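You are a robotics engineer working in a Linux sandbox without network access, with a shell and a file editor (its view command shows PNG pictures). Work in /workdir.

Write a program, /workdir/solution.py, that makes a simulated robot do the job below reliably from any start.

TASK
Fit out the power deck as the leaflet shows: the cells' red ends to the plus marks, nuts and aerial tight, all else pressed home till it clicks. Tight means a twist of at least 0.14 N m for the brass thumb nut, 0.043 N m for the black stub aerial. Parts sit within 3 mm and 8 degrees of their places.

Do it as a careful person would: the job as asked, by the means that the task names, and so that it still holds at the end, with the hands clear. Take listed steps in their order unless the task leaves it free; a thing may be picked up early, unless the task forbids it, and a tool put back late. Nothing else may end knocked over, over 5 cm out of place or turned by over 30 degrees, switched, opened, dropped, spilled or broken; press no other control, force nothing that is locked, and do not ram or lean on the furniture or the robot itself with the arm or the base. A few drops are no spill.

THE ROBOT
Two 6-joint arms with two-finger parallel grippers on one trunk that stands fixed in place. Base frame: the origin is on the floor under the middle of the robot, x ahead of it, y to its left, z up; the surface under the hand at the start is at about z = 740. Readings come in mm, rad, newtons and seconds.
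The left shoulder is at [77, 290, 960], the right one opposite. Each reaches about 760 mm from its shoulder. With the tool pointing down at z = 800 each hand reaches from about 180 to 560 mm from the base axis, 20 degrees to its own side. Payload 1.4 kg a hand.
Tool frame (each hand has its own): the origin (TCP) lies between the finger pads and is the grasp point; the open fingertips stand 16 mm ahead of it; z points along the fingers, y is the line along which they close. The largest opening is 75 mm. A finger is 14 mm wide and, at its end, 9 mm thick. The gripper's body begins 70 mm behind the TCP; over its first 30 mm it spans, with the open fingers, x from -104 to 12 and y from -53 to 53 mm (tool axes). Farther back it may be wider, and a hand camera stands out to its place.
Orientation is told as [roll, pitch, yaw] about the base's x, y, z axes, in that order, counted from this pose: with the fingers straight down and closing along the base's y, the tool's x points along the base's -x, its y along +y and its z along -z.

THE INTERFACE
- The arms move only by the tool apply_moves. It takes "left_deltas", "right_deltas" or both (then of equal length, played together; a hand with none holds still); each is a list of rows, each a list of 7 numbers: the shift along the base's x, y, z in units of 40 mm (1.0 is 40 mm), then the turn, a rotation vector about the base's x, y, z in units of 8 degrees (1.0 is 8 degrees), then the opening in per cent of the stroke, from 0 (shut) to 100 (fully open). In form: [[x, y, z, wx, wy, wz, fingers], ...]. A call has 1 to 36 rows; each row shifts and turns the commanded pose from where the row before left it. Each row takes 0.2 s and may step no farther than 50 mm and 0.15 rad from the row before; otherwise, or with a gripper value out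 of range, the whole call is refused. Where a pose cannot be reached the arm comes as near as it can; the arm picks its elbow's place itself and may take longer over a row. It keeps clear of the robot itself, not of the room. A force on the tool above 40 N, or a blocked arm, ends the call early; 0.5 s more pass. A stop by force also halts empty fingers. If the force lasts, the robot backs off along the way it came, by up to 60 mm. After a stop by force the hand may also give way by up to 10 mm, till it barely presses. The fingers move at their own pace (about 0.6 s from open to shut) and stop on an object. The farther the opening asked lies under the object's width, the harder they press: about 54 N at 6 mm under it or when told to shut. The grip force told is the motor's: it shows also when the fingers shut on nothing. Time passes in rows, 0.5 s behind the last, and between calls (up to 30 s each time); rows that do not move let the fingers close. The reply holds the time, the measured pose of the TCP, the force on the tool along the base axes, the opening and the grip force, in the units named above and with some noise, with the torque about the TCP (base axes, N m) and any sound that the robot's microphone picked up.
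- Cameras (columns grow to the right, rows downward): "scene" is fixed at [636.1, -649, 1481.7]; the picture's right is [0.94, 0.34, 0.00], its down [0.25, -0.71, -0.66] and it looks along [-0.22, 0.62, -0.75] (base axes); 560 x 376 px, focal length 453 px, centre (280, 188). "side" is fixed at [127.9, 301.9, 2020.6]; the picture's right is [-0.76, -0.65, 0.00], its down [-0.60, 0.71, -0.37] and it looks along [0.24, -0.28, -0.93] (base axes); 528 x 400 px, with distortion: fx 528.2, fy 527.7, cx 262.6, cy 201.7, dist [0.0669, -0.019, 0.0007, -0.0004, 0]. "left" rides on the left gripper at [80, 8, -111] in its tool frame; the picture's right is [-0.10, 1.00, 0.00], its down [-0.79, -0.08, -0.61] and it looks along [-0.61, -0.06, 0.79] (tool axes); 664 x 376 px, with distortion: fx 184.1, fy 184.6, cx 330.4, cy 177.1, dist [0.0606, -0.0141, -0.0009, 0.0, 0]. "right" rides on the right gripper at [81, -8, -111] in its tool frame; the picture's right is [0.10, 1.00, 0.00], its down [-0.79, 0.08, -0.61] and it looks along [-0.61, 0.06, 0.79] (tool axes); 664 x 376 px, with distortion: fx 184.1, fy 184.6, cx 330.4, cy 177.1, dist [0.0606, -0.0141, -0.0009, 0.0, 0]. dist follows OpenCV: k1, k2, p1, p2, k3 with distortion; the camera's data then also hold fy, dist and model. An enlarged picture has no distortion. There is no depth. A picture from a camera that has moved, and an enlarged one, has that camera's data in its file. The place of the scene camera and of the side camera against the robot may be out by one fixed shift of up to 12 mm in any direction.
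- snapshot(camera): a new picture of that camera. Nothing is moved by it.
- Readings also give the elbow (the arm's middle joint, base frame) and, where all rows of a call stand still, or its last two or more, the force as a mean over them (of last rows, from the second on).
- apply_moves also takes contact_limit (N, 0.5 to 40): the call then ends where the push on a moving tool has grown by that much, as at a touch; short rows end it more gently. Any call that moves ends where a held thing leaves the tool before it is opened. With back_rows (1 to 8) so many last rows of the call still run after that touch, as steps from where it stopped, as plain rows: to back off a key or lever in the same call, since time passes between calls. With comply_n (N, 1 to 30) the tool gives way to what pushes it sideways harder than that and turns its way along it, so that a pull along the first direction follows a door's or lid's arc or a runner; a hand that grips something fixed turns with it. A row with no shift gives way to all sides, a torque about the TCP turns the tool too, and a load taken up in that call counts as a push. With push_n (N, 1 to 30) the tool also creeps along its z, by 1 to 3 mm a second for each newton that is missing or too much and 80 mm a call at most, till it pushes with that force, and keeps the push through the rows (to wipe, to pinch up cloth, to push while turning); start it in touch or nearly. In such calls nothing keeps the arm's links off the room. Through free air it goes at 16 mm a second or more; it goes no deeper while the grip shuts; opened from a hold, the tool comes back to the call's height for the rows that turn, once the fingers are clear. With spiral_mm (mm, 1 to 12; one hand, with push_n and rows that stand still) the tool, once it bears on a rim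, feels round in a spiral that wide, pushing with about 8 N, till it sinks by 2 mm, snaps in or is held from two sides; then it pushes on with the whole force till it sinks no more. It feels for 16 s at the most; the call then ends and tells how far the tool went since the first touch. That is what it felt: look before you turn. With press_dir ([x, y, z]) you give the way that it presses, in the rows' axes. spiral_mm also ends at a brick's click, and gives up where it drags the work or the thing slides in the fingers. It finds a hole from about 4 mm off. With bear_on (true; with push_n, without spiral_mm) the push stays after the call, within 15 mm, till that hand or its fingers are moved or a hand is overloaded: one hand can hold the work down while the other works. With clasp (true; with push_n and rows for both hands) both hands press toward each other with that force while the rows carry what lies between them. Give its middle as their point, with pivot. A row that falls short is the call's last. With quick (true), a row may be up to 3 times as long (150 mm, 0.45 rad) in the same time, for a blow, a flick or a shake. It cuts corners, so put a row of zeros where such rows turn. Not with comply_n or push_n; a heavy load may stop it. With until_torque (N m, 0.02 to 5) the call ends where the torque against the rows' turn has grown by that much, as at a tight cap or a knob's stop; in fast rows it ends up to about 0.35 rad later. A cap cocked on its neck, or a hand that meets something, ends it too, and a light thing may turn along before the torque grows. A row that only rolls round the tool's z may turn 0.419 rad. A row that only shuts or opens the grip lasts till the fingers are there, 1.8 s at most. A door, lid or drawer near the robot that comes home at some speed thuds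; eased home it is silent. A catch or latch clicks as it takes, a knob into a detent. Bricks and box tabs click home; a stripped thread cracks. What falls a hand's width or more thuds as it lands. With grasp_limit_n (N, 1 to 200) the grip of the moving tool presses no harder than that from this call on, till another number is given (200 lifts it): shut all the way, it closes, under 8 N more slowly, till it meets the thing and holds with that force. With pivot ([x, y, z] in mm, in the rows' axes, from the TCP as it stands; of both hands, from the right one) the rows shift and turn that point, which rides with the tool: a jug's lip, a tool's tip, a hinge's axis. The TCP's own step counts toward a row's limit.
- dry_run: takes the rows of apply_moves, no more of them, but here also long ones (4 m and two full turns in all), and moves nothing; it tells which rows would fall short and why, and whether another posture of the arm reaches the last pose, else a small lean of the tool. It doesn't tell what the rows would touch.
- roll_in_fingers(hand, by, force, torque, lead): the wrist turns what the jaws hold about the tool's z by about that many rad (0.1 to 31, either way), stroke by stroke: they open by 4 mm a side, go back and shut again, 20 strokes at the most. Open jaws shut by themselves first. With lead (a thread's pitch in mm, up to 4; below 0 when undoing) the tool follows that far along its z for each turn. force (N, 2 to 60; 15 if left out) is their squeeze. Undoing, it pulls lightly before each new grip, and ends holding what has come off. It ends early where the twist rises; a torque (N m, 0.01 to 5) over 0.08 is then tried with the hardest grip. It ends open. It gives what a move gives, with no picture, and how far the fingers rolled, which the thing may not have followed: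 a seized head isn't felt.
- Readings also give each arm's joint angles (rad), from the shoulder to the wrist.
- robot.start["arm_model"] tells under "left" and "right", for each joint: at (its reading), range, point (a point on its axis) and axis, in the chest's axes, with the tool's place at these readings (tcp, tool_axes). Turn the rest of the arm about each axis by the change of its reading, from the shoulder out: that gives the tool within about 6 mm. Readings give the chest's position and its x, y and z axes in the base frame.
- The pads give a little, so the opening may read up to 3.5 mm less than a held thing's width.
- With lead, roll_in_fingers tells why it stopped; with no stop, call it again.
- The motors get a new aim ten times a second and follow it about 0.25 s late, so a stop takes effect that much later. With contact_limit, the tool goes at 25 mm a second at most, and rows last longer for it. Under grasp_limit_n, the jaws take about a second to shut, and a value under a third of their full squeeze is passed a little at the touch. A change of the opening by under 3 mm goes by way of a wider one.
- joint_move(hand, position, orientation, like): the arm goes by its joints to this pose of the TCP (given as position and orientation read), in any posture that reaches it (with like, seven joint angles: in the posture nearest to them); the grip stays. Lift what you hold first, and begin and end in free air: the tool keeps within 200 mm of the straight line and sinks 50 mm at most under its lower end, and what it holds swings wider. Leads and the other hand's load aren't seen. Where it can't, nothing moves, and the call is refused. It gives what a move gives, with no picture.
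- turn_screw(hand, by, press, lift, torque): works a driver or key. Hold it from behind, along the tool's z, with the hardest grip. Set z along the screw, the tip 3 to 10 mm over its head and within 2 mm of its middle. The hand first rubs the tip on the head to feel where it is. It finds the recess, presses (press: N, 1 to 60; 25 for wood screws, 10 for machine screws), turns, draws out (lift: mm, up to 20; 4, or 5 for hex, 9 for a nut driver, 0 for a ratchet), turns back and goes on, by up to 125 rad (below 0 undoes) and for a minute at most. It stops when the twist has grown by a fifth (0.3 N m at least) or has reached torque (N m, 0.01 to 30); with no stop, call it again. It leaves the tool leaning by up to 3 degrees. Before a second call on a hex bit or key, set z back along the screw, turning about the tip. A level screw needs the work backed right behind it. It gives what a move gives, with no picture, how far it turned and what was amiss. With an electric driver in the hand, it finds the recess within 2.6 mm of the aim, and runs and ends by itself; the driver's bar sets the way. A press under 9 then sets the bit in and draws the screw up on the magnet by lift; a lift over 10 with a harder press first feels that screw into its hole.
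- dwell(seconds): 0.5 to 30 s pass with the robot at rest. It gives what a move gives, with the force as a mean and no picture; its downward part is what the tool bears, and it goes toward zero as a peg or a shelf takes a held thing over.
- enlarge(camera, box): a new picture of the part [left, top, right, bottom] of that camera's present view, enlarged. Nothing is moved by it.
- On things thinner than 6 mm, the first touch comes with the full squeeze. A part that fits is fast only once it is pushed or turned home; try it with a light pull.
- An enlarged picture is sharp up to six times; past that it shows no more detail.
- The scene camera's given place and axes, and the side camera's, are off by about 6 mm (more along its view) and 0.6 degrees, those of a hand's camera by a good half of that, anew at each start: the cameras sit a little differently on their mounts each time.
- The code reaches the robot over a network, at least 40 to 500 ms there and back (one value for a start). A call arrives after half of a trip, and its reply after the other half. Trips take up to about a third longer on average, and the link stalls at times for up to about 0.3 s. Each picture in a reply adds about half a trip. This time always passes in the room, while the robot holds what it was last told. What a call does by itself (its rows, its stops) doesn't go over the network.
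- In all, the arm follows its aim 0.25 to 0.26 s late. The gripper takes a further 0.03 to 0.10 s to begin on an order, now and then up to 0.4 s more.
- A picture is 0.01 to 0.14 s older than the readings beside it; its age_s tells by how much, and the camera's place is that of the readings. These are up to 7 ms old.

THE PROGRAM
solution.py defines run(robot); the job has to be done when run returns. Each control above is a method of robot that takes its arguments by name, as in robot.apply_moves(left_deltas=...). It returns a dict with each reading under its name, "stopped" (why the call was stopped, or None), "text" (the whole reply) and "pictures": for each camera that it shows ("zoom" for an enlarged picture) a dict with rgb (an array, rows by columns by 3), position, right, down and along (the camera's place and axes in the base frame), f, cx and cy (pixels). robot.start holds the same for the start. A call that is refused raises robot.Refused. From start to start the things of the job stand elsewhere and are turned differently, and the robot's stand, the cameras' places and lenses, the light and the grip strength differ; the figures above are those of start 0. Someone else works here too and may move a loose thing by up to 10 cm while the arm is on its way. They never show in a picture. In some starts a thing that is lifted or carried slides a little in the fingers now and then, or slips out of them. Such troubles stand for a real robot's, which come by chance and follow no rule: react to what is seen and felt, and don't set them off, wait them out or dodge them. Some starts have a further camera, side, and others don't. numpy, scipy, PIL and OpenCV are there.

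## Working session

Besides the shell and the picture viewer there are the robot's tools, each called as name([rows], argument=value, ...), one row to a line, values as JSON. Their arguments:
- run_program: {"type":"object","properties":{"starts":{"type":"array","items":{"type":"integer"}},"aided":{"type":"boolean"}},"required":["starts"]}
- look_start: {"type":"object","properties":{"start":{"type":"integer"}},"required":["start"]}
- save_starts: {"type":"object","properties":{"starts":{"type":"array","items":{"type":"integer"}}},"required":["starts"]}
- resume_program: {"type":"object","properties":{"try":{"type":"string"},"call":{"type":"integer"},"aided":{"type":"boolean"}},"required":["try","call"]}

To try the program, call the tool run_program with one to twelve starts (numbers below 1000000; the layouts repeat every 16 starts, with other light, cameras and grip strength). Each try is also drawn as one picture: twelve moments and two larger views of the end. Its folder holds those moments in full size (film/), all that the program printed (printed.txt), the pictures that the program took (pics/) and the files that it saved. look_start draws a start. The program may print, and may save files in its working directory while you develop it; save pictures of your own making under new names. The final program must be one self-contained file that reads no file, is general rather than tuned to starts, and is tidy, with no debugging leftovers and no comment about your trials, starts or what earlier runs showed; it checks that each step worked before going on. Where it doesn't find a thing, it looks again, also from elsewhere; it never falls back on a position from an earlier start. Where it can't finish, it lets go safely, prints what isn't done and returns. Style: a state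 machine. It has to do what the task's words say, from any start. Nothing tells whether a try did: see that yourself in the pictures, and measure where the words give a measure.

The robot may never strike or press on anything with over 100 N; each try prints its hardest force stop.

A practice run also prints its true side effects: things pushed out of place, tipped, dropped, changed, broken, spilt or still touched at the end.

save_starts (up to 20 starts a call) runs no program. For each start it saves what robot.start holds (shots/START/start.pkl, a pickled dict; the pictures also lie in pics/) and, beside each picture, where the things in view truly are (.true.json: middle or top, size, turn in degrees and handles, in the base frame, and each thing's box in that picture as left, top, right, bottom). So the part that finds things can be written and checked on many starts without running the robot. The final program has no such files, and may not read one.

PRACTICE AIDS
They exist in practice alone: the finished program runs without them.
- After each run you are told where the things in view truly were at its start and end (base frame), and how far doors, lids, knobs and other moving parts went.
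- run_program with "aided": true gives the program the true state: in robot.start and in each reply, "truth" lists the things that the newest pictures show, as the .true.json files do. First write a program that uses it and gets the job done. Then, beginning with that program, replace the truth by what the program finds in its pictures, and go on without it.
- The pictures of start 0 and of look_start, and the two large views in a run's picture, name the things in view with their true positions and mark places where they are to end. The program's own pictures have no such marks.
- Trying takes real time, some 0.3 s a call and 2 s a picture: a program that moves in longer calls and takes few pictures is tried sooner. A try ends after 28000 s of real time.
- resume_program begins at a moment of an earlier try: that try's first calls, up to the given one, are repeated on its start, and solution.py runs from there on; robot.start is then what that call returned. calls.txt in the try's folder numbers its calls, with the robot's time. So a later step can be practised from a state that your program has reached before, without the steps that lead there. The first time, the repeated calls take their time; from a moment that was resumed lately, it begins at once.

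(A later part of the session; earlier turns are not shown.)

```bash
cd /workdir; cat src/b_kin.py src/f_arm.py src/i_move.py
```

```text
# ---------------------------------------------------------------------------
# Arm kinematics
# ---------------------------------------------------------------------------

JOINTS = [0, 1, 3, 4, 5, 6]
UPRIGHT = np.array([0, 0, 90, 90, 90, 0]) * DEG


class Kinematics:
    """Forward and inverse kinematics of one arm, from the robot's own arm model."""

    def __init__(self, start, side):
        model = start['arm_model'][side]
        chest = pose(start['chest position'])
        at = np.array(model['at'])[JOINTS]
        self.limits = np.array(model['range'])[JOINTS]
        self.points, self.axes = [], []
        link = chest
        for point, axis, turn in zip(np.array(model['point'])[JOINTS], np.array(model['axis'])[JOINTS], UPRIGHT - at):
            self.points.append(apply(link, point))
            self.axes.append(np.round(link[:3, :3] @ unit(axis)))
            link = link @ turned_about(point, rot(unit(axis) * turn))
        self.points, self.axes = np.array(self.points), np.array(self.axes)
        self.tcp = pose(apply(link, model['tcp']), TOOL_DOWN)
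        self.foot = np.r_[self.points[0, :2], 0.0]
        wrist = np.r_[self.points[5, :2], self.points[4, 2]]
        self.wrist_in_tool = apply(inv(self.tcp), wrist)
        self.wrist_drop = self.points[3, 2] - wrist[2]

    def frames(self, q):
        """The tool's pose, and each joint's point and axis, at joint angles q."""
        link, points, axes = np.eye(4), [], []
        for point, axis, turn in zip(self.points, self.axes, q - UPRIGHT):
            points.append(apply(link, point))
            axes.append(link[:3, :3] @ axis)
            link = link @ turned_about(point, rot(axis * turn))
        return link @ self.tcp, np.array(points), np.array(axes)

    def forward(self, q):
        return self.frames(q)[0]

    def inverse(self, tool):
        """Joint angles for a tool pose, or None where the wrist is too far out."""
        wrist = apply(tool, self.wrist_in_tool) - self.foot
        azimuth = math.atan2(wrist[1], wrist[0])
        turn = rot_z(-azimuth) @ tool[:3, :3] @ TOOL_DOWN
        pitch = math.atan2(turn[0, 2], turn[2, 2])
        lean = -math.asin(np.clip(turn[1, 2], -1, 1))
        roll = math.atan2(turn[1, 0], turn[1, 1])
        shoulder, elbow, knuckle = ((p - self.foot)[[0, 2]] for p in self.points[1:4])
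        reach = np.array([norm(wrist[:2]) + self.wrist_drop * math.sin(pitch),
                          wrist[2] + self.wrist_drop * math.cos(pitch)]) - shoulder
        upper, fore = elbow - shoulder, knuckle - elbow
        a, b, c = norm(upper), norm(fore), norm(reach)
        if not abs(a - b) + 20 < c < a + b - 0.5:
            return None
        rise = math.atan2(reach[1], reach[0])
        q2 = math.atan2(upper[1], upper[0]) - rise - math.acos((a * a + c * c - b * b) / (2 * a * c))
        q23 = math.atan2(fore[1], fore[0]) - rise + math.acos((b * b + c * c - a * a) / (2 * b * c))
        return UPRIGHT + [azimuth * self.axes[0, 2], q2, q23 - q2, pitch - q23,
                          lean * self.axes[4, 0], roll * self.axes[5, 2]]

    def margin(self, q):
        """How far the nearest joint is from its end; the elbow must also stay bent."""
        room = np.minimum(q - self.limits[:, 0], self.limits[:, 1] - q)
        return float(min(room.min(), q[2] - 0.36))

    def length(self, start, end):
        """How many rows at full pace the way by the joints takes."""
        poses = [self.forward(start + (end - start) * share) for share in np.linspace(0, 1, 7)]
        steps = np.array([difference(a, b) for a, b in zip(poses, poses[1:])])
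        return 6 * max(np.linalg.norm(steps[:, :3], axis=1).max() / 42, np.linalg.norm(steps[:, 3:], axis=1).max() / 0.13)


# ---------------------------------------------------------------------------
# The arms. The motors' readings are some degrees off, so each arm learns its
# own errors from its pictures of the deck; all other code uses true poses.
# ---------------------------------------------------------------------------

class ArmModel:
    """Where the tool and its camera truly are at given joint readings."""

    FOOT, OFFSET, SAG, PLAY, MOUNT = slice(0, 6), slice(6, 12), slice(12, 16), slice(16, 22), slice(22, 28)
    SPREAD = np.r_[25, 25, 12, 1 * DEG, 1 * DEG, 3 * DEG, [2 * DEG] * 6, [1.5 * DEG] * 4,
                   [0.08 * DEG] * 6, 3, 3, 6, [0.35 * DEG] * 3]

    def __init__(self, kinematics, told_mount):
        self.kinematics, self.told_mount = kinematics, told_mount
        self.errors = np.zeros(len(self.SPREAD))
        self.covariance = np.diag(self.SPREAD ** 2)
        self.sightings, self.barred = [], []

    @property
    def foot(self):
        at = pose(self.kinematics.points[0])
        return at @ twist(self.errors[self.FOOT]) @ inv(at)

    @property
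    def mount(self):
        """The camera's pose in the tool's frame."""
        return self.told_mount @ twist(self.errors[self.MOUNT])

    def loads(self, q):
        """About what torque the arm's own weight puts on joints 2 to 5."""
        tool, points, axes = self.kinematics.frames(q)
        weights = np.array([1, 1, 0.6, 1]) / 1000
        middles = np.array([(points[1] + points[2]) / 2, (points[2] + points[3]) / 2, points[4], apply(tool, [0, 0, -100])])
        levers = np.array([weights[j - 1:] @ (middles[j - 1:] - points[j]) for j in range(1, 5)])
        return axes[1:5, 1] * levers[:, 0] - axes[1:5, 0] * levers[:, 1]

    def bend(self, q, sense):
        return self.errors[self.OFFSET] + self.errors[self.PLAY] * sense + np.r_[0, self.errors[self.SAG] * self.loads(q), 0]

    def tool(self, q, sense):
        return self.foot @ self.kinematics.forward(q + self.bend(q, sense))

    def joints(self, tool, sense):
        """The readings at which the tool is truly at this pose; None if it is out of reach."""
        true = self.kinematics.inverse(inv(self.foot) @ tool)
        return None if true is None else true - self.bend(true - self.bend(true, sense), sense)

    def margin(self, tool):
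        """How far the nearest joint is from its end at this pose; negative if the arm cannot or could not get there."""
        told = inv(self.foot) @ tool
        true = self.kinematics.inverse(told)
        if true is None or any(norm(tool[:3, 3] - other[:3, 3]) < 20 and apart(tool, other) < 25 for other in self.barred):
            return -1.0
        x, y, z = apply(told, gripper(20).corners).T
        x, y, shoulder = x - self.kinematics.foot[0], np.abs(y), abs(self.kinematics.foot[1])
        if (((x < 105) & (z < 885) & (y < 420)) | ((x < 60) & (y < shoulder + 30)) | (np.hypot(x, y - shoulder) < 70)).any():
            return -1.0
        return self.kinematics.margin(true - self.errors[self.OFFSET])

    def predict(self, q, sense, where):
        """A thing's pose in the camera's frame and its derivative by the errors; q is None for the tool's own fingers."""
        slopes = np.zeros((6, len(self.SPREAD)))
        if q is None:
            seen = inv(self.mount) @ where
        else:
            tool, points, axes = self.kinematics.frames(q + self.bend(q, sense))
            camera = self.foot @ tool @ self.mount
            seen, points, axes = inv(camera) @ where, apply(self.foot, points), axes @ self.foot[:3, :3].T
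            joints = np.vstack([np.cross(axes, where[:3, 3] - points).T, axes.T])
            slopes[:, self.FOOT] = motion_at(where[:3, 3] - points[0])
            slopes[:, self.OFFSET], slopes[:, self.PLAY] = joints, joints * sense
            slopes[:, self.SAG] = joints[:, 1:5] * self.loads(q)
            slopes = np.kron(np.eye(2), camera[:3, :3].T) @ slopes
        slopes[:, self.MOUNT] = motion_at(seen[:3, 3])
        return seen, -slopes

    def learn(self, q, sense, where, seen, covariance):
        """Take in that a thing at `where` showed at `seen`, and solve for the errors again."""
        self.sightings.append((q, sense, where, seen, np.linalg.inv(covariance)))
        for width in (1e4, 100, 15) if len(self.sightings) < 12 else (15,):
            information, pull = np.diag(self.SPREAD ** -2), -self.errors / self.SPREAD ** 2
            for q, sense, where, seen, weight in self.sightings:
                expected, slopes = self.predict(q, sense, where)
                miss = difference(expected, seen)
                weighted = slopes.T @ weight / (1 + miss @ weight @ miss / width)
                information, pull = information + weighted @ slopes, pull + weighted @ miss
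            self.covariance = np.linalg.inv(information)
            self.errors = self.errors + self.covariance @ pull


class Trouble(Exception):
    """An arm did not get where it was sent, or a hand lost what it held."""


class Ear:
    """Keeps count of the clicks of parts going home and the pops of parts coming loose, and notes where the last pop was."""

    def __init__(self):
        self.clicks = self.pops = self.last_click = 0
        self.popped_at = None

    def hear(self, sounds, place):
        for sound in sounds.split(', '):
            if sound in ('snap', 'click'):
                self.last_click = self.clicks = self.clicks + 1
            elif sound == 'pop':
                self.last_click, self.pops, self.popped_at = 0, self.pops + 1, place


class Hand:
    """One arm with its gripper and camera.

    `aim` is the commanded pose, `sense` the side of its play that each joint lies on, and `drift` what the last
    picture showed of an error that the model does not explain.
    """

    STROKE = 75.0
    STIFFNESS = 2.2        # newtons for each mm that the commanded pose lies beyond a touch
    WRIST_STIFFNESS = 10   # N m for each rad
    GIVE = 0.16            # mm for each newton that the arm bends unseen by its motors

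    def __init__(self, robot, side, ear):
        self.robot, self.side, self.ear = robot, side, ear
        self.kinematics = Kinematics(robot.start, side)
        self.lens = robot.start['pictures'][side]
        self.q, self.sense, self.drift = np.array(robot.start[side + '_joint angles'])[JOINTS], np.zeros(6), np.zeros(3)
        self.opening, self.balance, self.held = self.STROKE, np.ones(3), None
        self.note(robot.start)
        self.aim = self.reading
        self.model = ArmModel(self.kinematics, inv(self.reading) @ Picture(self.lens).told)

    def note(self, reply, corners=()):
        """Take in a reply; `corners` are joint readings that the arm has passed on its way."""
        self.time, self.gap, self.squeeze = reply['t'], reply[self.side + '_finger_gap'], reply[self.side + '_grip_force']
        self.force = np.array(reply.get(self.side + '_mean force', reply[self.side + '_contact_force']))
        self.torque = np.array(reply[self.side + '_wrist_torque'])
        self.reading = tool_pose(reply[self.side + '_position'], reply[self.side + '_orientation'])
        self.ear.hear(reply.get('heard', ''), self.reading[:3, 3])
        now = self.kinematics.inverse(self.reading)
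        for q in (*corners, np.array(reply[self.side + '_joint angles'])[JOINTS] if now is None else now):
            self.q, self.sense = q, np.clip(self.sense + (q - self.q) / (0.1 * DEG), -1, 1)

    @property
    def bent(self):
        """The shift by which the arm gives way as it presses down."""
        return -DOWN * self.GIVE * max(0.0, self.force[2] - 1.5)

    @property
    def tool(self):
        return shifted(self.model.tool(self.q, self.sense), self.drift + self.bent)

    @property
    def camera(self):
        return self.tool @ self.model.mount

    @property
    def lag(self):
        """The shift and turn by which the commanded pose lies beyond the readings."""
        return (difference(self.reading, self.aim).reshape(2, 3) @ self.model.foot[:3, :3].T).ravel()

    @property
    def commanded(self):
        """Where the tool would be if nothing held it back."""
        return moved(shifted(self.tool, -self.bent), self.lag)

    @property
    def twist(self):
        """The torque with which the last joint turns clockwise, reckoned from how far it stays behind."""
        return self.WRIST_STIFFNESS * self.kinematics.axes[5, 2] * (self.q[5] - self.kinematics.inverse(self.aim)[5])

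    @property
    def deck_sightings(self):
        return sum(q is not None for q, *_ in self.model.sightings)

    @property
    def home(self):
        """A pose out of the way of the work and of the other arm."""
        side = np.sign(self.kinematics.foot[1])
        return self.model.foot @ pose(self.kinematics.foot + [175, side * 130, 1000], rot_z(side * 0.5) @ TOOL_DOWN)

    def play(self, steps, corners=(), **options):
        """Send steps of the commanded pose, in mm and rad along the axes of the readings."""
        percent = float(np.clip(100 * self.opening / self.STROKE, 0, 100))
        for first in range(0, len(steps), 36):
            batch = steps[first:first + 36]
            rows = [[*(step[:3] / 40).tolist(), *(step[3:] / (8 * DEG)).tolist(), percent] for step in batch]
            reply = self.robot.apply_moves(**{self.side + '_deltas': rows}, **options)
            self.note(reply, [q for row, q in corners if first <= row < first + 36])
            self.aim = functools.reduce(moved, batch, self.aim)
            why = reply['stopped'] or next((key for key in reply if 'out of reach' in key), '')
            if why or 'heard' in reply: log('   said', why[:90], reply.get('heard', ''))  # dev
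            if why:
                self.aim = self.reading
            if self.held and self.gap < self.held.width - 5:
                raise Trouble('a part slipped out of the fingers')
            if why and (self.held or 'left the tool' not in why):
                raise Trouble(why)
            if why:
                break

    def joints(self, tool):
        q = self.model.joints(shifted(tool, -self.drift), self.sense)
        if q is None:
            raise Trouble('a pose is out of reach')
        return q

    def follow(self, joints, corners=(), **options):
        """Play a path given as joint readings, from where the arm is."""
        poses, steps = [self.aim] + [self.kinematics.forward(q) for q in joints], []
        for step in (difference(a, b) for a, b in zip(poses, poses[1:])):
            parts = math.ceil(max(norm(step[:3]) / 49, norm(step[3:]) / 0.148, 0.1))
            steps += [step / parts] * parts
        self.play(steps, corners, **options)

    def line(self, target, pace=10.0, **options):
        """Move straight to a pose, by about `pace` mm a row, easing in and out."""
        start = self.commanded
        way, bend = difference(start, target), np.abs(self.joints(target) - self.joints(start))[:4].max()
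        rows = math.ceil(1.2 * max(norm(way[:3]), 100 * norm(way[3:]), 220 * bend, 0.1) / pace)
        self.follow([self.joints(moved(start, way * share)) for share in eased(rows)], **options)

    def path(self, targets):
        """Joint readings, row by row, that lead through these poses and ease in and out at each; and the corners."""
        path, corners = [self.q], []
        for target in targets:
            start, end = path[-1], self.joints(target)
            rows = math.ceil(1.5 * max(self.kinematics.length(start, end), np.abs(end - start)[:3].max() / 0.16)) + 1
            corners.append((len(path) - 1, start))
            path += [start + (end - start) * share for share in eased(rows)]
        return path[1:], corners

    def swing(self, *targets):
        """Move through free air, by the joints."""
        self.drift = np.zeros(3)
        self.follow(*self.path(targets))
        lag, miss = difference(self.aim, self.reading), difference(self.tool, targets[-1])
        if norm(miss[:3]) > 15 or norm(miss[3:]) > 5 * DEG:
            self.aim = self.reading
            raise Trouble('the arm fell short')
        self.aim = moved(self.aim, 0.2 * lag)

    def shift(self, by, **options):
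        """Shift the commanded pose, whatever the arm has done so far."""
        self.line(shifted(self.commanded, by), **options)

    def settle(self, target, within=0.5):
        """Move straight to a pose, and make up for what the joints' friction leaves undone."""
        self.line(target)
        for _ in range(2):
            miss = difference(self.tool, target)[:3]
            if norm(miss[:2]) < within and abs(miss[2]) < 2:
                break
            self.shift(0.5 * miss)

    def advance(self, target, way=DOWN, step=3.0):
        """Go along a line to a pose in short steps, or till the tool meets something. Tells whether it met something."""
        free = np.clip(self.force[2], 1, 3)
        for _ in range(40):
            before = self.tool
            miss = difference(before, target)[:3]
            ahead = miss @ way
            if ahead < 0.6:
                break
            stride = min(step, ahead)
            self.shift(way * stride + 0.4 * (miss - ahead * way))
            held_back = self.lag[:3] @ way > 2.6 and difference(before, self.tool)[:3] @ way < 0.5 * stride + 0.1
            if held_back or self.force[2] > free + 2.8:
                return True
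        return False

    def bear(self, force):
        """Lean straight down, on what the tool touches, with about so many newtons."""
        for _ in range(3):
            if abs(force - self.force[2]) > 1.3:
                self.shift(DOWN * np.clip((force - self.force[2]) / self.STIFFNESS, -10, 3))

    def press(self, most):
        """Push down ever harder, up to so many newtons or till something clicks."""
        clicks = self.ear.clicks
        for _ in range(20):
            if self.ear.clicks > clicks or self.force[2] > most:
                break
            self.shift(DOWN * 2.2)
            log('    push', self.tool[2, 3] - DECK_Z, self.force, self.lag[:3], self.gap)  # dev

    def grip(self, opening, squeeze=200):
        self.opening = opening
        self.play([np.zeros(6)], grasp_limit_n=squeeze)

    def look(self, point, width):
        """An enlarged picture from this hand's camera, centred on a point and about so many mm wide there."""
        lens = self.lens
        matrix = np.array([[lens['f'], 0, lens['cx']], [0, lens.get('fy', lens['f']), lens['cy']], [0, 0, 1]])
        seen = apply(inv(self.camera), [point])
        middle = cv2.projectPoints(seen, np.zeros(3), np.zeros(3), matrix, np.array(lens.get('dist', [0.0] * 5)))[0].ravel()
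        size = np.array(lens['rgb'].shape[1::-1])
        half = size / np.clip(size[0] / lens['f'] * norm(seen) / width, 1.2, 6) / 2
        middle = np.clip(middle, half, size - half)
        reply = self.robot.enlarge(camera=self.side, box=[*(middle - half).tolist(), *(middle + half).tolist()])
        return Picture(reply['pictures']['zoom'], self.balance)

    def blockers(self):
        """What of the hand itself is in its camera's way."""
        return [(hand_in_view(round(self.gap)), inv(self.model.mount), 1.0)]

    def bulk(self):
        """The shape of the hand with what it holds, in the tool's frame."""
        shape = gripper(round(max(self.gap, self.opening)))
        return Shape(shape.solids + [self.held.kind.bounds.placed(self.held.pose)], 50) if self.held else shape

    def sight(self, picture, shape, where, blockers=(), on_tool=False):
        """Match a shape whose true pose is known, and learn the arm's errors from it. Tells whether it matched."""
        q, common = (None, ([0.15, 0.3, 1.0], 0.5)) if on_tool else (self.q, (0.25, 0.08))
        where = where if on_tool else shifted(where, -self.bent)
        guess, slopes = self.model.predict(q, self.sense, where)
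        covariance = slopes @ self.model.covariance @ slopes.T + np.linalg.inv(spread(guess, 0.7, 0.2))
        fit = locate(picture, shape, guess, covariance, blockers, good=0.7)
        log('sight', self, fit, guess)  # dev
        if fit.score < (0.55 if apart(guess, fit.pose) < 4 else 0.68) or fit.count < (60 if on_tool else 150):
            return False
        drift = np.diag([0.0 if on_tool else 0.6 ** 2] * 3 + [0] * 3)
        doubt = fit.doubt(*common) + drift
        self.model.learn(q, self.sense, where, fit.pose, doubt)
        miss = difference(self.model.predict(q, self.sense, where)[0], fit.pose)
        self.drift = -self.camera[:3, :3] @ (drift @ np.linalg.solve(doubt, miss))[:3]
        return True


# ---------------------------------------------------------------------------
# Getting about: safe ways for a hand, and good places to look from
# ---------------------------------------------------------------------------

def lifted(hand, tool, rise, pull):
    """A pose raised and drawn in toward the arm's foot."""
    outward = np.r_[(tool[:3, 3] - hand.model.foot[:3, :3] @ hand.kinematics.foot)[:2], 0]
    return shifted(tool, [0, 0, rise] - unit(outward) * np.clip(norm(outward) - 330, 0, pull))


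def room_at(hand, obstacles, shape, tool):
    """How far a hand keeps from everything, the table included."""
    return min(*obstacles.clearance(shape, tool), apply(tool, shape.corners)[:, 2].min() - TABLE_Z)


def route(hand, obstacles, target):
    """The poses by way of which a hand best gets to a target."""
    start, shape, ways = hand.tool, hand.bulk(), []
    rooms = [room_at(hand, obstacles, shape, tool) for tool in (start, target)]
    for rise, pull, by_home in ((0, 0, 0), (45, 0, 0), (90, 0, 0), (60, 60, 0), (130, 130, 0), (60, 0, 1), (110, 110, 1)):
        ends = [lifted(hand, tool, max(0, min(rise, TABLE_Z + 90 + rise - tool[2, 3])), pull) for tool in (start, target)]
        way = [tool for tool, near in zip(ends, (start, target)) if norm(tool - near) > 5 and hand.model.margin(tool) > 0]
        way[len(way) // 2:len(way) // 2] = [hand.home] * by_home
        shortfall = 0.0
        for q in hand.path(way + [target])[0]:
            tool = hand.model.tool(q, hand.sense)
            away = [apart(tool, end) for end in (start, target)]
            wanted = min(15, *(room + 0.3 * distance - 1 for room, distance in zip(rooms, away)))
            shortfall += max(0, wanted - room_at(hand, obstacles, shape, tool)) + 20 * (hand.model.margin(tool) < 0 < min(away) - 30)
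        ways.append((shortfall, way + [target]))
        if shortfall == 0:
            break
    log('route', hand.side, [round(s) for s, _ in ways])  # dev
    return min(ways, key=lambda way: way[0])[1]


def viewpoint(hand, obstacles, point, slant=0.0):
    """The tool's pose for a good look down at a point, and a measure of how coarse that look is."""
    foot, mount, options = hand.kinematics.foot, hand.model.mount, []
    for back, side, height in itertools.product((-60, 0, 60, 120, 200, 300, 400), (0, -130, 130), (290, 370, 460)):
        outward = unit(np.r_[(point - foot)[:2], 0])
        eye = point - outward * back + np.cross([0, 0, side], outward) + [0, 0, height]
        facing = rot_z(math.atan2(*(eye - foot)[1::-1]))
        sight = (point - eye) @ facing
        tilt = np.clip(math.atan2(sight[0], -sight[2]) - 12 * DEG, -25 * DEG, 50 * DEG)
        turn = facing @ rot_y(-tilt) @ rot_z(slant) @ TOOL_DOWN
        if -10 * DEG < math.atan2(-(sight @ facing.T @ turn)[0], (sight @ facing.T @ turn)[2]) < 24 * DEG:
            options.append((norm(sight) ** 2 / height - 1.2 * slant * side, pose(eye - turn @ mount[:3, 3], turn)))
    for coarseness, tool in sorted(options, key=lambda option: option[0]):
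        if hand.model.margin(tool) > 0.08 and room_at(hand, obstacles, gripper(12), tool) > 15:
            return coarseness, tool
    return math.inf, None


def calibration_poses(hand, bench):
    """Safe and varied poses of the tool from which its camera has the deck in view."""
    chance, obstacles, poses = np.random.default_rng(0), bench.obstacles(), []
    corners = apply(bench.deck, [(x, y, 0) for x in (-90, 90) for y in (-40, 40)])
    body = hand.blockers()[0][0]
    for _ in range(6000):
        azimuth, radius, height, tilt, lean, roll = chance.uniform([-1.6, 200, 830, -0.2, -0.45, -1.8], [1.6, 560, 990, 0.8, 0.45, 1.8])
        tool = pose(hand.kinematics.foot, rot_z(azimuth)) @ pose([radius, 0, height], rot_y(-tilt) @ rot_x(lean) @ rot_z(roll) @ TOOL_DOWN)
        camera = tool @ hand.model.mount
        seen = apply(inv(camera), corners)
        eye = apply(inv(bench.deck), camera[:3, 3])
        if ((np.abs(seen[:, :2]) < seen[:, 2:] * [1.2, 0.8]).all() and norm(eye[:2]) < 1.2 * eye[2] and norm(eye) < 520
                and not body.hides(apply(inv(tool), corners), hand.model.mount[:3, 3], 4).any()
                and hand.model.margin(tool) > 0.15 and room_at(hand, obstacles, gripper(12), shifted(tool, [0, 0, -15])) > 15):
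            poses.append(tool)
            if len(poses) == 120:
                break
    return poses


def information_gain(hand, deck, tool):
    """How much a sighting of the deck from this pose would tell of the arm's errors."""
    seen, slopes = hand.model.predict(hand.joints(tool), np.zeros(6), deck)
    far = norm(seen[:3, 3]) / 300
    weight = spread(seen, [0.5 * far, 0.5 * far, 0.8 * far], [0.35 * far, 0.25 * far, 0.15 * far])
    return np.linalg.slogdet(np.eye(6) + weight @ slopes @ hand.model.covariance @ slopes.T)[1]
```

```bash
cd /workdir; cat src/h_bench.py src/j_plan.py
```

```text
# ---------------------------------------------------------------------------
# What is known of the bench
# ---------------------------------------------------------------------------

class Obstacles:
    """Points on the things that are known, and on top of whatever may stand where the table was not seen."""

    def __init__(self, known, unknown):
        self.known = known
        self.clouds = [np.ascontiguousarray(cloud[np.argsort(cloud[:, 2])].T) for cloud in (known, unknown)]

    def clearance(self, shape, where, within=16):
        """How far a shape keeps from the known and from the unknown."""
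        corners, into, distances = apply(where, shape.corners), inv(where), []
        low, high = corners.min(0) - within, corners.max(0) + within
        for cloud in self.clouds:
            x, y, _ = cloud = cloud[:, np.searchsorted(cloud[2], low[2]):]
            near = cloud[:, (x > low[0]) & (x < high[0]) & (y > low[1]) & (y < high[1])].T
            distances.append(shape.distance(apply(into, near)).min(initial=within) if len(near) else within)
        return np.array(distances)


class Bench:
    """The deck with what is fitted to it, the loose things round it, and a map of how high all else may stand."""

    STEP, MIDDLE = 5.0, np.array([124, 72])

    def __init__(self, deck):
        self.deck, self.assembly, self.fitted = deck, DECK.shape, {}
        self.things, self.doubted, self.rests = [], [], []
        x, y = (np.indices((248, 196)) - self.MIDDLE[:, None, None]) * self.STEP
        self.places = apply(deck, np.stack([x, y, np.full_like(x, TABLE_Z - DECK_Z)], -1))
        self.ceiling = np.where(y > 200, 400.0, np.where(np.abs(x) > 330, 120.0, 70.0))
        self.seen = (np.abs(x) < 136) & (np.abs(y) < 62)
        self.ceiling[self.seen] = 0

    def goal(self, seat):
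        return self.deck @ self.fitted.get(seat.on, np.eye(4)) @ seat.pose

    def beside(self, seat):
        """The shift from a seat to a free spot as high."""
        return self.deck[:3, :3] @ seat.beside

    def set_fitted(self, seat, where):
        """Note the pose of the part in a seat, or None for an empty one."""
        self.fitted.pop(seat, None)
        if where is not None:
            self.fitted[seat] = inv(self.deck) @ where
        parts = [solid.placed(place) for other, place in self.fitted.items() for solid in other.kind.shape.solids]
        self.assembly = Shape(DECK.shape.solids + parts)

    def loose_count(self, kind):
        return sum(seat.kind is kind and seat not in self.fitted for seat in SEATS) if kind in KINDS else 1

    def loose(self, kind):
        """The best sightings of a kind, as many as there can be."""
        return sorted((t for t in self.things if t.kind is kind), key=lambda t: -t.quality)[:self.loose_count(kind)]

    def obstacles(self, without=None):
        known = [apply(self.deck, self.assembly.cloud)]
        known += [apply(t.pose, t.kind.shape.cloud) for t in self.things + self.rests if t is not without]
        unknown = ndimage.binary_opening(self.ceiling > 0, np.ones((3, 3)))
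        heights = np.minimum(self.ceiling, 2.5 * self.STEP * ndimage.distance_transform_edt(unknown))
        sparse = (np.indices(heights.shape) % 2 == 0).all(0)
        tops = (self.places + heights[..., None] * [0, 0, 1])[unknown & (sparse | (heights < 60))]
        return Obstacles(np.vstack(known), tops)

    def rest(self, thing, eye):
        """Slide a thing along the line of sight to where it rests: on the table, the cells' stand or the deck."""
        low = thing.kind.lowest(thing.pose) - TABLE_Z
        ray = (thing.middle - eye) / (thing.middle - eye)[2]
        thing.pose = shifted(thing.pose, ray * (10 * (thing.kind is BOARD and low > 5) - low))
        supports = [(self.assembly, self.deck)] + [(STAND_BASE, stand.pose) for stand in self.loose(STAND) if stand is not thing]
        for _ in range(45 * (thing.kind is not STAND)):
            points = apply(thing.pose, thing.kind.shape.cloud[::3])
            if all(shape.distance(apply(inv(where), points)).min() > -1.2 for shape, where in supports):
                break
            thing.pose = shifted(thing.pose, ray)

    def view(self, hand, point, width, deck_hides=True):
        """A picture from a hand's camera, placed by the deck if enough of that shows."""
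        picture, blockers = hand.look(point, width), hand.blockers()
        held = [hand.held.blocker(hand.model.mount, 3)] if hand.held else []
        hand.sight(picture, self.assembly, self.deck, blockers + held)
        hidden, deck = picture.covered(blockers), inv(hand.camera) @ self.deck
        if deck_hides:
            hidden |= picture.covered([(self.assembly, deck, 1.0)]) & ~strange(picture, self.assembly, deck)
            blockers += [(self.assembly, deck, -0.3)]
        return View(picture, hand.camera, self.deck, blockers, hidden)

    def measure_board(self, hand):
        """Measure where the board has come to lie, since it has some play on its studs."""
        board = Thing(BOARD, self.deck @ self.fitted[BOARD_SEAT])
        picture = hand.look(board.middle, 210)
        nuts = [Thing(NUT, self.goal(seat)).blocker(hand.camera) for seat in self.fitted if seat.kind is NUT]
        blockers = hand.blockers() + nuts
        if hand.sight(picture, DECK.shape, self.deck, blockers + [board.blocker(hand.camera, 1.5)]):
            guess = inv(hand.camera) @ board.pose
            fit = Fit(picture, BOARD.shape, guess, guess, spread(guess, 1, [0.2, 0.2, 0.7]), blockers, (10, 6, 4, 3))
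            where = at_height(hand.camera @ fit.pose, hand.camera, board.pose[2, 3])
            log('board', fit.score, fit.count, untwist(inv(self.goal(BOARD_SEAT)) @ hand.camera @ fit.pose) / [1, 1, 1, DEG, DEG, DEG], untwist(inv(self.goal(BOARD_SEAT)) @ where)[:2])  # dev
            if fit.score > 0.6 and apart(where, self.goal(BOARD_SEAT)) < 3:
                self.set_fitted(BOARD_SEAT, level(where, where[2, 3]))

    def raised(self, hand, point):
        """How much higher than it belongs a point of the deck shows."""
        picture, guess = hand.look(point, 110), inv(hand.camera) @ self.deck
        blockers = hand.blockers() + [hand.held.blocker(hand.model.mount, 3)]
        fit = locate(picture, self.assembly, guess, np.linalg.inv(spread(guess, [0.7, 0.7, 2], [2, 1.5, 0.3])), blockers)
        return apply(hand.camera @ fit.pose @ inv(self.deck), point)[2] - point[2]

    def observe(self, hand, point, postures):
        """Look at the bench round a point, and bring the list of things and the map up to date."""
        view = self.view(hand, point, 430)
        for thing in self.loose(STAND):
            if thing.quality > SURE:
                view.explain(thing)
                postures = [(kind, posture) for kind, posture in postures if kind is not STAND]
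        found, sought = view.find(postures), {kind for kind, _ in postures}
        for old in list(self.things):
            twins = [new for new in found if new.kind is old.kind and norm(new.middle - old.middle) < 8 + 0.5 * old.kind.radius]
            points = apply(old.pose, old.kind.shape.cloud[::8])
            in_full = view.at(view.free, points, 20).mean() > 0.9
            if twins and not in_full and twins[0].quality < old.quality:
                found.remove(twins[0])
            elif twins or view.at(view.bare, points).mean() > 0.6 or (in_full and old.kind in sought):
                self.things.remove(old)
        for thing in found:
            thing.examined = norm(thing.middle - point) < 30
            thing.quality *= 0.7 ** sum(other.kind is thing.kind and other.near(thing, -other.kind.radius) for other in self.doubted)
        self.things += found
        for thing in sorted(found, key=lambda thing: thing.kind is not STAND):
            self.rest(thing, view.camera[:3, 3])
            if thing.kind is BOARD and thing.quality > SURE and thing.pose[2, 3] > TABLE_Z + 5:
                self.rests = [Thing(REST, level(thing.pose, TABLE_Z))]
        for thing in self.rests:
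            view.explain(thing)
        clear = view.explained & view.free
        for height in (0, 10, 25, 50, 90, 150):
            self.ceiling = np.where(view.at(clear, self.places + [0, 0, height]), np.minimum(self.ceiling, height), self.ceiling)
        self.seen |= view.at(view.free, self.places, 30) | view.at(clear, self.places)
        log('observe', hand.side, apply(inv(self.deck), point), [(t.kind.name, round(float(t.quality), 2)) for t in found])  # dev


# ---------------------------------------------------------------------------
# Planning: which hand takes a part, and how; and where it is put down on the way, if it must be
# ---------------------------------------------------------------------------

RELEASE_PLAY = 2.5
SLANTS = np.radians([(3.75 * k, lean) for k in range(-48, 48) for lean in ((0,) if k % 2 else (0, -8, 8, -15, 15))
                     if k % 2 == 0 or 8 < abs(k) < 16])


class Grasp:
    """The tool's pose in a part's frame as the fingers close, and once the part has settled between them."""

    def __init__(self, tool, held, width, opening, tilt, cost):
        self.tool, self.held, self.width, self.opening, self.tilt, self.cost = tool, held, width, opening, tilt, cost


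def place_pads(kind, pinch, turn, opening, up):
    """Where the tool, turned so, best lies on a pinch, and the cost of that."""
    axis, middle, size = pinch
    grid = np.insert(np.mgrid[-3:4, -3:4].reshape(2, -1).T / 7, axis, 0, axis=1) * size
    half = np.eye(3)[axis] * size / 2 * (kind is not CELL)
    faces = np.array([grid + half, grid - half]) @ turn
    offsets = np.array([(x, 0, z) for x in np.arange(-9, 9.1, 1.5) for z in np.arange(2, 20, 0.5)])
    x, _, z = np.moveaxis(faces + offsets[:, None, None], -1, 0)
    covered = (np.abs(x) < 7) & (z < 16)
    face = size.prod() / size[axis]
    share = np.minimum(1, covered.mean(2).min(1) * face / min(face, 120))
    off_middle = np.linalg.norm(covered.sum(1) @ grid[:, :2] / np.maximum(covered.sum((1, 2)), 1)[:, None], axis=1)
    places = middle - offsets @ turn.T
    tips = np.vstack([solid.rings.reshape(-1, 3) for solid in gripper(opening).solids[:4]]) @ turn.T
    spare = places @ up + (tips @ up).min() - kind.lowest(pose(turn=np.array([up] * 3)))
    if turn[2, 2] < 0:
        spare = np.minimum(spare, places[:, 2] + tips[:16, 2].min() - kind.floor)
    costs = 3 * (1 - share) ** 2 + 0.03 * off_middle ** 2 + 0.15 * np.maximum(0, 2.5 - spare) + 0.002 * (offsets[:, 0] ** 2 + 16 - offsets[:, 2])
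    costs[(spare < 0.7) | (share < 0.15)] = np.inf
    return places[costs.argmin()], costs.min()


@functools.lru_cache(None)
def grasps(kind, up):
    """The ways to grip a part whose own axes have `up` pointing away from the table."""
    up, found = unit(up), []
    for rank, pinch in enumerate(kind.pinches):
        axis, middle, size = pinch
        for sign, (tilt, lean) in itertools.product((1, -1), SLANTS):
            closing = sign * np.eye(3)[axis]
            square = rot(closing * tilt) @ np.c_[np.cross(closing, [0, 0, -1]), closing, [0, 0, -1]]
            turn = square @ rot_x(lean)
            if turn[:, 2] @ up > -0.5 or abs(turn[:, 1] @ up) > 0.4 or (lean and not kind.fold):
                continue
            for play, penalty in ((5.5, 0), (3, 0.5)):
                opening = round(size[axis] * math.cos(lean) + size[2] * abs(math.sin(lean)) + 2 * play)
                place, cost = place_pads(kind, pinch, turn, opening, up)
                tool = pose(place, turn)
                if cost < math.inf and gripper(opening).distance(apply(inv(tool), kind.shape.cloud[::2])).min() > 0.2:
                    held = pose(middle + square @ turn.T @ (place - middle), square)
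                    cost += penalty + 0.2 * rank + (lean / ((14 if kind is CELL else 8) * DEG)) ** 2
                    found.append(Grasp(tool, held, size[axis], opening, abs(tilt), cost))
    return sorted(found, key=lambda grasp: grasp.cost)


def grasps_at(kind, where):
    """Every (grasp, pose of the part) for a part that lies so; a round part may be thought of as turned."""
    poses = [where @ symmetry for symmetry in kind.symmetries[:12]] if not kind.fold else [where]
    return [(grasp, other) for other in poses for grasp in grasps(kind, tuple(np.round(other[2, :3] * 25).astype(int)))]


def hinge(tool):
    """The point of a fuse about which it turns between the pads, for this pose of the tool in its frame."""
    face = np.array([(x, 0, z) for x in np.linspace(-2.5, 2.5, 6) for z in np.linspace(7.9, 19.4, 12)])
    x, _, z = apply(inv(tool), face).T
    return np.average(face, axis=0, weights=((np.abs(x) < 7) & (z < 16)) + 1e-3) + [0, 0, 1]


def slant_of(tool):
    """By how much the fingers lean across a fuse: positive where they point to its +x."""
    return math.atan2(tool[0, 2], -tool[2, 2])


def pivoted(tool, by):
    """The tool's pose in a fuse's frame once that has turned so far toward the fingers' line."""
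    return turned_about(hinge(tool), rot_y(by * np.sign(slant_of(tool)))) @ tool


class Stroke:
    """A push of a fuse's blades against a wall. It leans by `lean` as they touch, and swings about their tips."""

    def __init__(self, wall, lean, tool):
        self.wall, self.lean = wall, lean
        self.angle = min(abs(slant_of(tool)), lean)
        facing = wall @ pose(turn=rot_z(0 if slant_of(tool) > 0 else math.pi))
        self.tools = [facing @ pose(turn=rot_y((lean - by) * np.sign(slant_of(tool)))) @ pivoted(tool, by)
                      for by in np.linspace(0, self.angle, 7)]
        self.after = pivoted(tool, self.angle)


class Move:
    """One hand takes a part, thought of as lying at `start`, and brings it to `goal`: a seat or a place on the table.

    A fuse may need a `stroke` on the way.
    """

    def __init__(self, cost, hand=None, grasp=None, start=None, goal=None, seat=None, stroke=None):
        self.cost, self.hand, self.grasp, self.start = cost, hand, grasp, start
        self.goal, self.seat, self.stroke = goal, seat, stroke


class Planner:
    """Weighs the ways to bring a thing to one of some seats.

    `mishaps` are (hand, tool pose) that did not work out. The open fingers keep `least_room` mm from what is known.
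    """

    STAGING = 3.0

    def __init__(self, bench, hands, thing, seats, mishaps, least_room=0.3):
        self.bench, self.hands, self.thing, self.kind, self.seats = bench, hands, thing, thing.kind, seats
        self.mishaps, self.least_room = mishaps, least_room
        self.obstacles, self.known_costs = bench.obstacles(without=thing), {}

    def cost(self, hand, tool, opening):
        """How awkward it is to have the tool at this pose."""
        key = hand, opening, np.round(tool * 50).astype(int).tobytes()
        if key not in self.known_costs:
            self.known_costs[key] = math.inf
            shape = gripper(opening)
            heights = apply(tool, shape.corners)[:, 2] - TABLE_Z
            body = heights[shape.corners[:, 2] < -20].min()
            margin = min(hand.model.margin(tool), 0.3) if body > 3 and heights.min() > -3 else -1
            if margin > 0.04 and hand.model.margin(shifted(tool, [0, 0, 35])) > 0.02:
                known, unknown = self.obstacles.clearance(shape, tool, 12)
                if known > self.least_room:
                    cost = 2 * max(0, 1 - margin / 0.25) ** 2 + 3 * max(0, 1 - known / 4) ** 2
                    cost += 3 * (1 - unknown / 12) ** 2 + 2 * max(0, 1 - body / 15) ** 2
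                    cost += sum(2.5 * math.exp(-apart(tool, other) / 40) for whose, other in self.mishaps if whose is hand)
                    self.known_costs[key] = cost
        return self.known_costs[key]

    def stroke(self, hand, tool):
        """The cost of standing up a fuse that is held so, and the best stroke to begin with."""
        best = math.inf, None
        for lean in np.radians([25, 15, 35, 45, 55]):
            model = Stroke(np.eye(4), lean, tool)
            extra = 1 + (lean / (55 * DEG)) ** 2 + 1.5 * (lean > 50 * DEG) + 1.5 * (abs(slant_of(model.after)) / (25 * DEG)) ** 2
            for wall in WALLS:
                cost, wall = extra + 0.3 * (wall[2, 3] + 3), self.bench.deck @ wall
                for tool_there in model.tools[::3]:
                    cost += 0.5 * self.cost(hand, wall @ tool_there, 18) if cost < best[0] else 0
                if cost < best[0] and hand.model.margin(shifted(wall @ model.tools[-1], -12 * wall[:3, 0])) > 0.02:
                    best = cost, Stroke(wall, lean, tool)
        return best

    def entering(self, hand, held, width):
        """The best move that seats a part held so."""
        tilt, opening, best = math.acos(np.clip(-held[2, 2], -1, 1)), round(width + 2 * RELEASE_PLAY), Move(math.inf)
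        if tilt < (25 if self.kind in FUSES else 60 if self.kind.fold else 7) * DEG:
            for seat, symmetry in itertools.product(self.seats, self.kind.symmetries):
                goal = self.bench.goal(seat) @ symmetry
                cost = (tilt / (25 * DEG)) ** 2 + self.cost(hand, goal @ held, opening) + self.strain(hand, goal @ held, seat)
                if cost < best.cost:
                    best = Move(cost, goal=goal, seat=seat)
        return best

    def seating(self, hand, grasp):
        """The best move that seats a part held so, with a stroke on the way if that is better."""
        best = self.entering(hand, grasp.held, grasp.width)
        if self.kind in FUSES and 8 * DEG < grasp.tilt < 95 * DEG:
            upright = self.entering(hand, pivoted(grasp.held, abs(slant_of(grasp.held))), grasp.width)
            if upright.cost + 1 < best.cost:
                cost, upright.stroke = self.stroke(hand, grasp.held)
                upright.cost += cost
                upright.cost += BIAS(grasp)  # dev
                best = min(best, upright, key=lambda move: move.cost)
        return best

    def strain(self, hand, tool, seat):
        """A part that is screwed on wants the wrist near the middle of its range, and room to turn it."""
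        if not self.kind.thread:
            return 0.0
        if min(hand.model.margin(shifted(tool, by)) for by in (0, self.bench.beside(seat) + [0, 0, 30])) < 0.02:
            return math.inf
        cramped = sum(hand.model.margin(tool @ pose(turn=rot_z(roll))) < 0.1 for roll in (-1.5, -0.8, 0.8, 1.5))
        return 0.3 * hand.model.joints(tool, np.zeros(6))[5] ** 2 + 0.6 * cramped

    def picks(self):
        """Every way to take up the part, cheapest first."""
        moves = [Move(grasp.cost + self.cost(hand, start @ grasp.tool, grasp.opening), hand, grasp, start)
                 for grasp, start in grasps_at(self.kind, self.thing.pose) for hand in self.hands]
        return sorted((move for move in moves if move.cost < math.inf), key=lambda move: move.cost)

    def direct(self, picks):
        best = Move(math.inf)
        for pick in picks:
            if pick.cost >= best.cost:
                break
            end = self.seating(pick.hand, pick.grasp)
            if pick.cost + end.cost < best.cost:
                best = Move(pick.cost + end.cost, pick.hand, pick.grasp, pick.start, end.goal, end.seat, end.stroke)
        return best

    def free_spots(self):
        """Poses on the table, spread round the deck, where there is room to put the part down; and how cramped each is."""
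        bench = self.bench
        taken = bench.ceiling > 0
        cells = np.round(apply(inv(bench.deck), self.obstacles.known)[:, :2] / bench.STEP).astype(int) + bench.MIDDLE
        taken[tuple(np.clip(cells, 0, np.array(taken.shape) - 1).T)] = True
        room = ndimage.distance_transform_edt(~ndimage.binary_closing(ndimage.binary_opening(taken, np.ones((2, 2))))) * bench.STEP
        room -= norm(np.ptp(apply(self.thing.pose, self.kind.shape.corners), axis=0)[:2]) / 2
        worth = np.minimum(room, 40) - 0.08 * np.linalg.norm(bench.places - bench.deck[:3, 3], axis=2)
        worth[(room < 6) | (bench.places[..., 0] < 230)] = -np.inf
        spots = []
        while len(spots) < 14 and worth.max() > -np.inf:
            best = np.unravel_index(worth.argmax(), worth.shape)
            spots.append((bench.places[best], max(0, 1 - room[best] / 25)))
            worth[np.linalg.norm(bench.places - bench.places[best], axis=2) < 55] = -np.inf
        return [(pose(spot, rot_z(k * math.pi / 6)), cramped) for spot, cramped in spots for k in range(12)]

    def putting(self, pick, goal):
        """The cost of putting the part down so."""
        tool = goal @ pick.grasp.held
        if tool[2, 2] > -0.45 or apply(tool, gripper(20).corners)[:, 2].min() < TABLE_Z + 0.3:
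            return math.inf
        return self.cost(pick.hand, tool, round(pick.grasp.width + 2 * RELEASE_PLAY) + 2)

    def staged(self, picks, posture, onward, limit=math.inf):
        """The first move of the best plan that puts the part down in a posture and grips it anew at an `onward` cost."""
        best, firsts = Move(limit), {}
        for pick in picks:
            if (posture.rest @ pick.grasp.held)[2, 2] < -0.45:
                firsts.setdefault((pick.hand, np.round(pick.grasp.held[:3, :3], 2).tobytes()), pick)
        seconds = [(grasp.cost + onward(hand, grasp), hand, grasp, start)
                   for grasp, start in grasps_at(self.kind, posture.rest) if firsts and grasp.cost < 3.5 for hand in self.hands]
        seconds = sorted((second for second in seconds if second[0] < math.inf), key=lambda second: second[0])[:60]
        for place, cramped in self.free_spots if seconds else ():
            base, then = self.STAGING + cramped, math.inf
            for cost, hand, grasp, start in seconds:
                if cost >= then or base + picks[0].cost + cost >= best.cost:
                    break
                then = min(then, cost + self.cost(hand, place @ start @ grasp.tool, grasp.opening))
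            for pick in firsts.values():
                if base + then + pick.cost >= best.cost:
                    break
                cost = base + then + pick.cost + self.putting(pick, place @ posture.rest)
                if cost < best.cost:
                    best = Move(cost, pick.hand, pick.grasp, pick.start, place @ posture.rest)
        return best

    def first_move(self, picks, reluctance=0.0):
        """The first move of the best plan, or None; `reluctance` counts against putting the part down."""
        moves = [self.direct(picks)]
        if picks and moves[0].cost > picks[0].cost + self.STAGING + reluctance:
            moves.append(self.staged(picks, self.kind.at_rest, lambda *way: self.seating(*way).cost, moves[0].cost - reluctance))
        if not any(move.hand for move in moves):
            # A part that lies on its back is first laid on its side.
            moves = [self.staged(picks, posture, lambda _, grasp: (grasp.tilt / (40 * DEG)) ** 8)
                     for posture in self.kind.postures if self.thing.pose[2, 2] + 0.3 < posture.rest[2, 2] < 0.9]
        return min((move for move in moves if move.hand), key=lambda move: move.cost, default=None)

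    def riddance(self, picks):
        """A move that only puts the part down somewhere free, as near to one of its postures as can be; or None."""
        best = Move(math.inf)
        for pick in picks[:10]:
            hanging = self.kind.posture(TOOL_DOWN @ pick.grasp.held[:3, :3].T)
            for rank, posture in enumerate([*self.kind.postures, hanging]):
                for place, cramped in self.free_spots:
                    cost = pick.cost + cramped + 3 * min(rank, 1) + 3 * (posture is hanging)
                    cost += self.putting(pick, place @ posture.rest) if cost < best.cost else 0
                    if cost < best.cost:
                        best = Move(cost, pick.hand, pick.grasp, pick.start, place @ posture.rest)
        return best if best.hand else None
```

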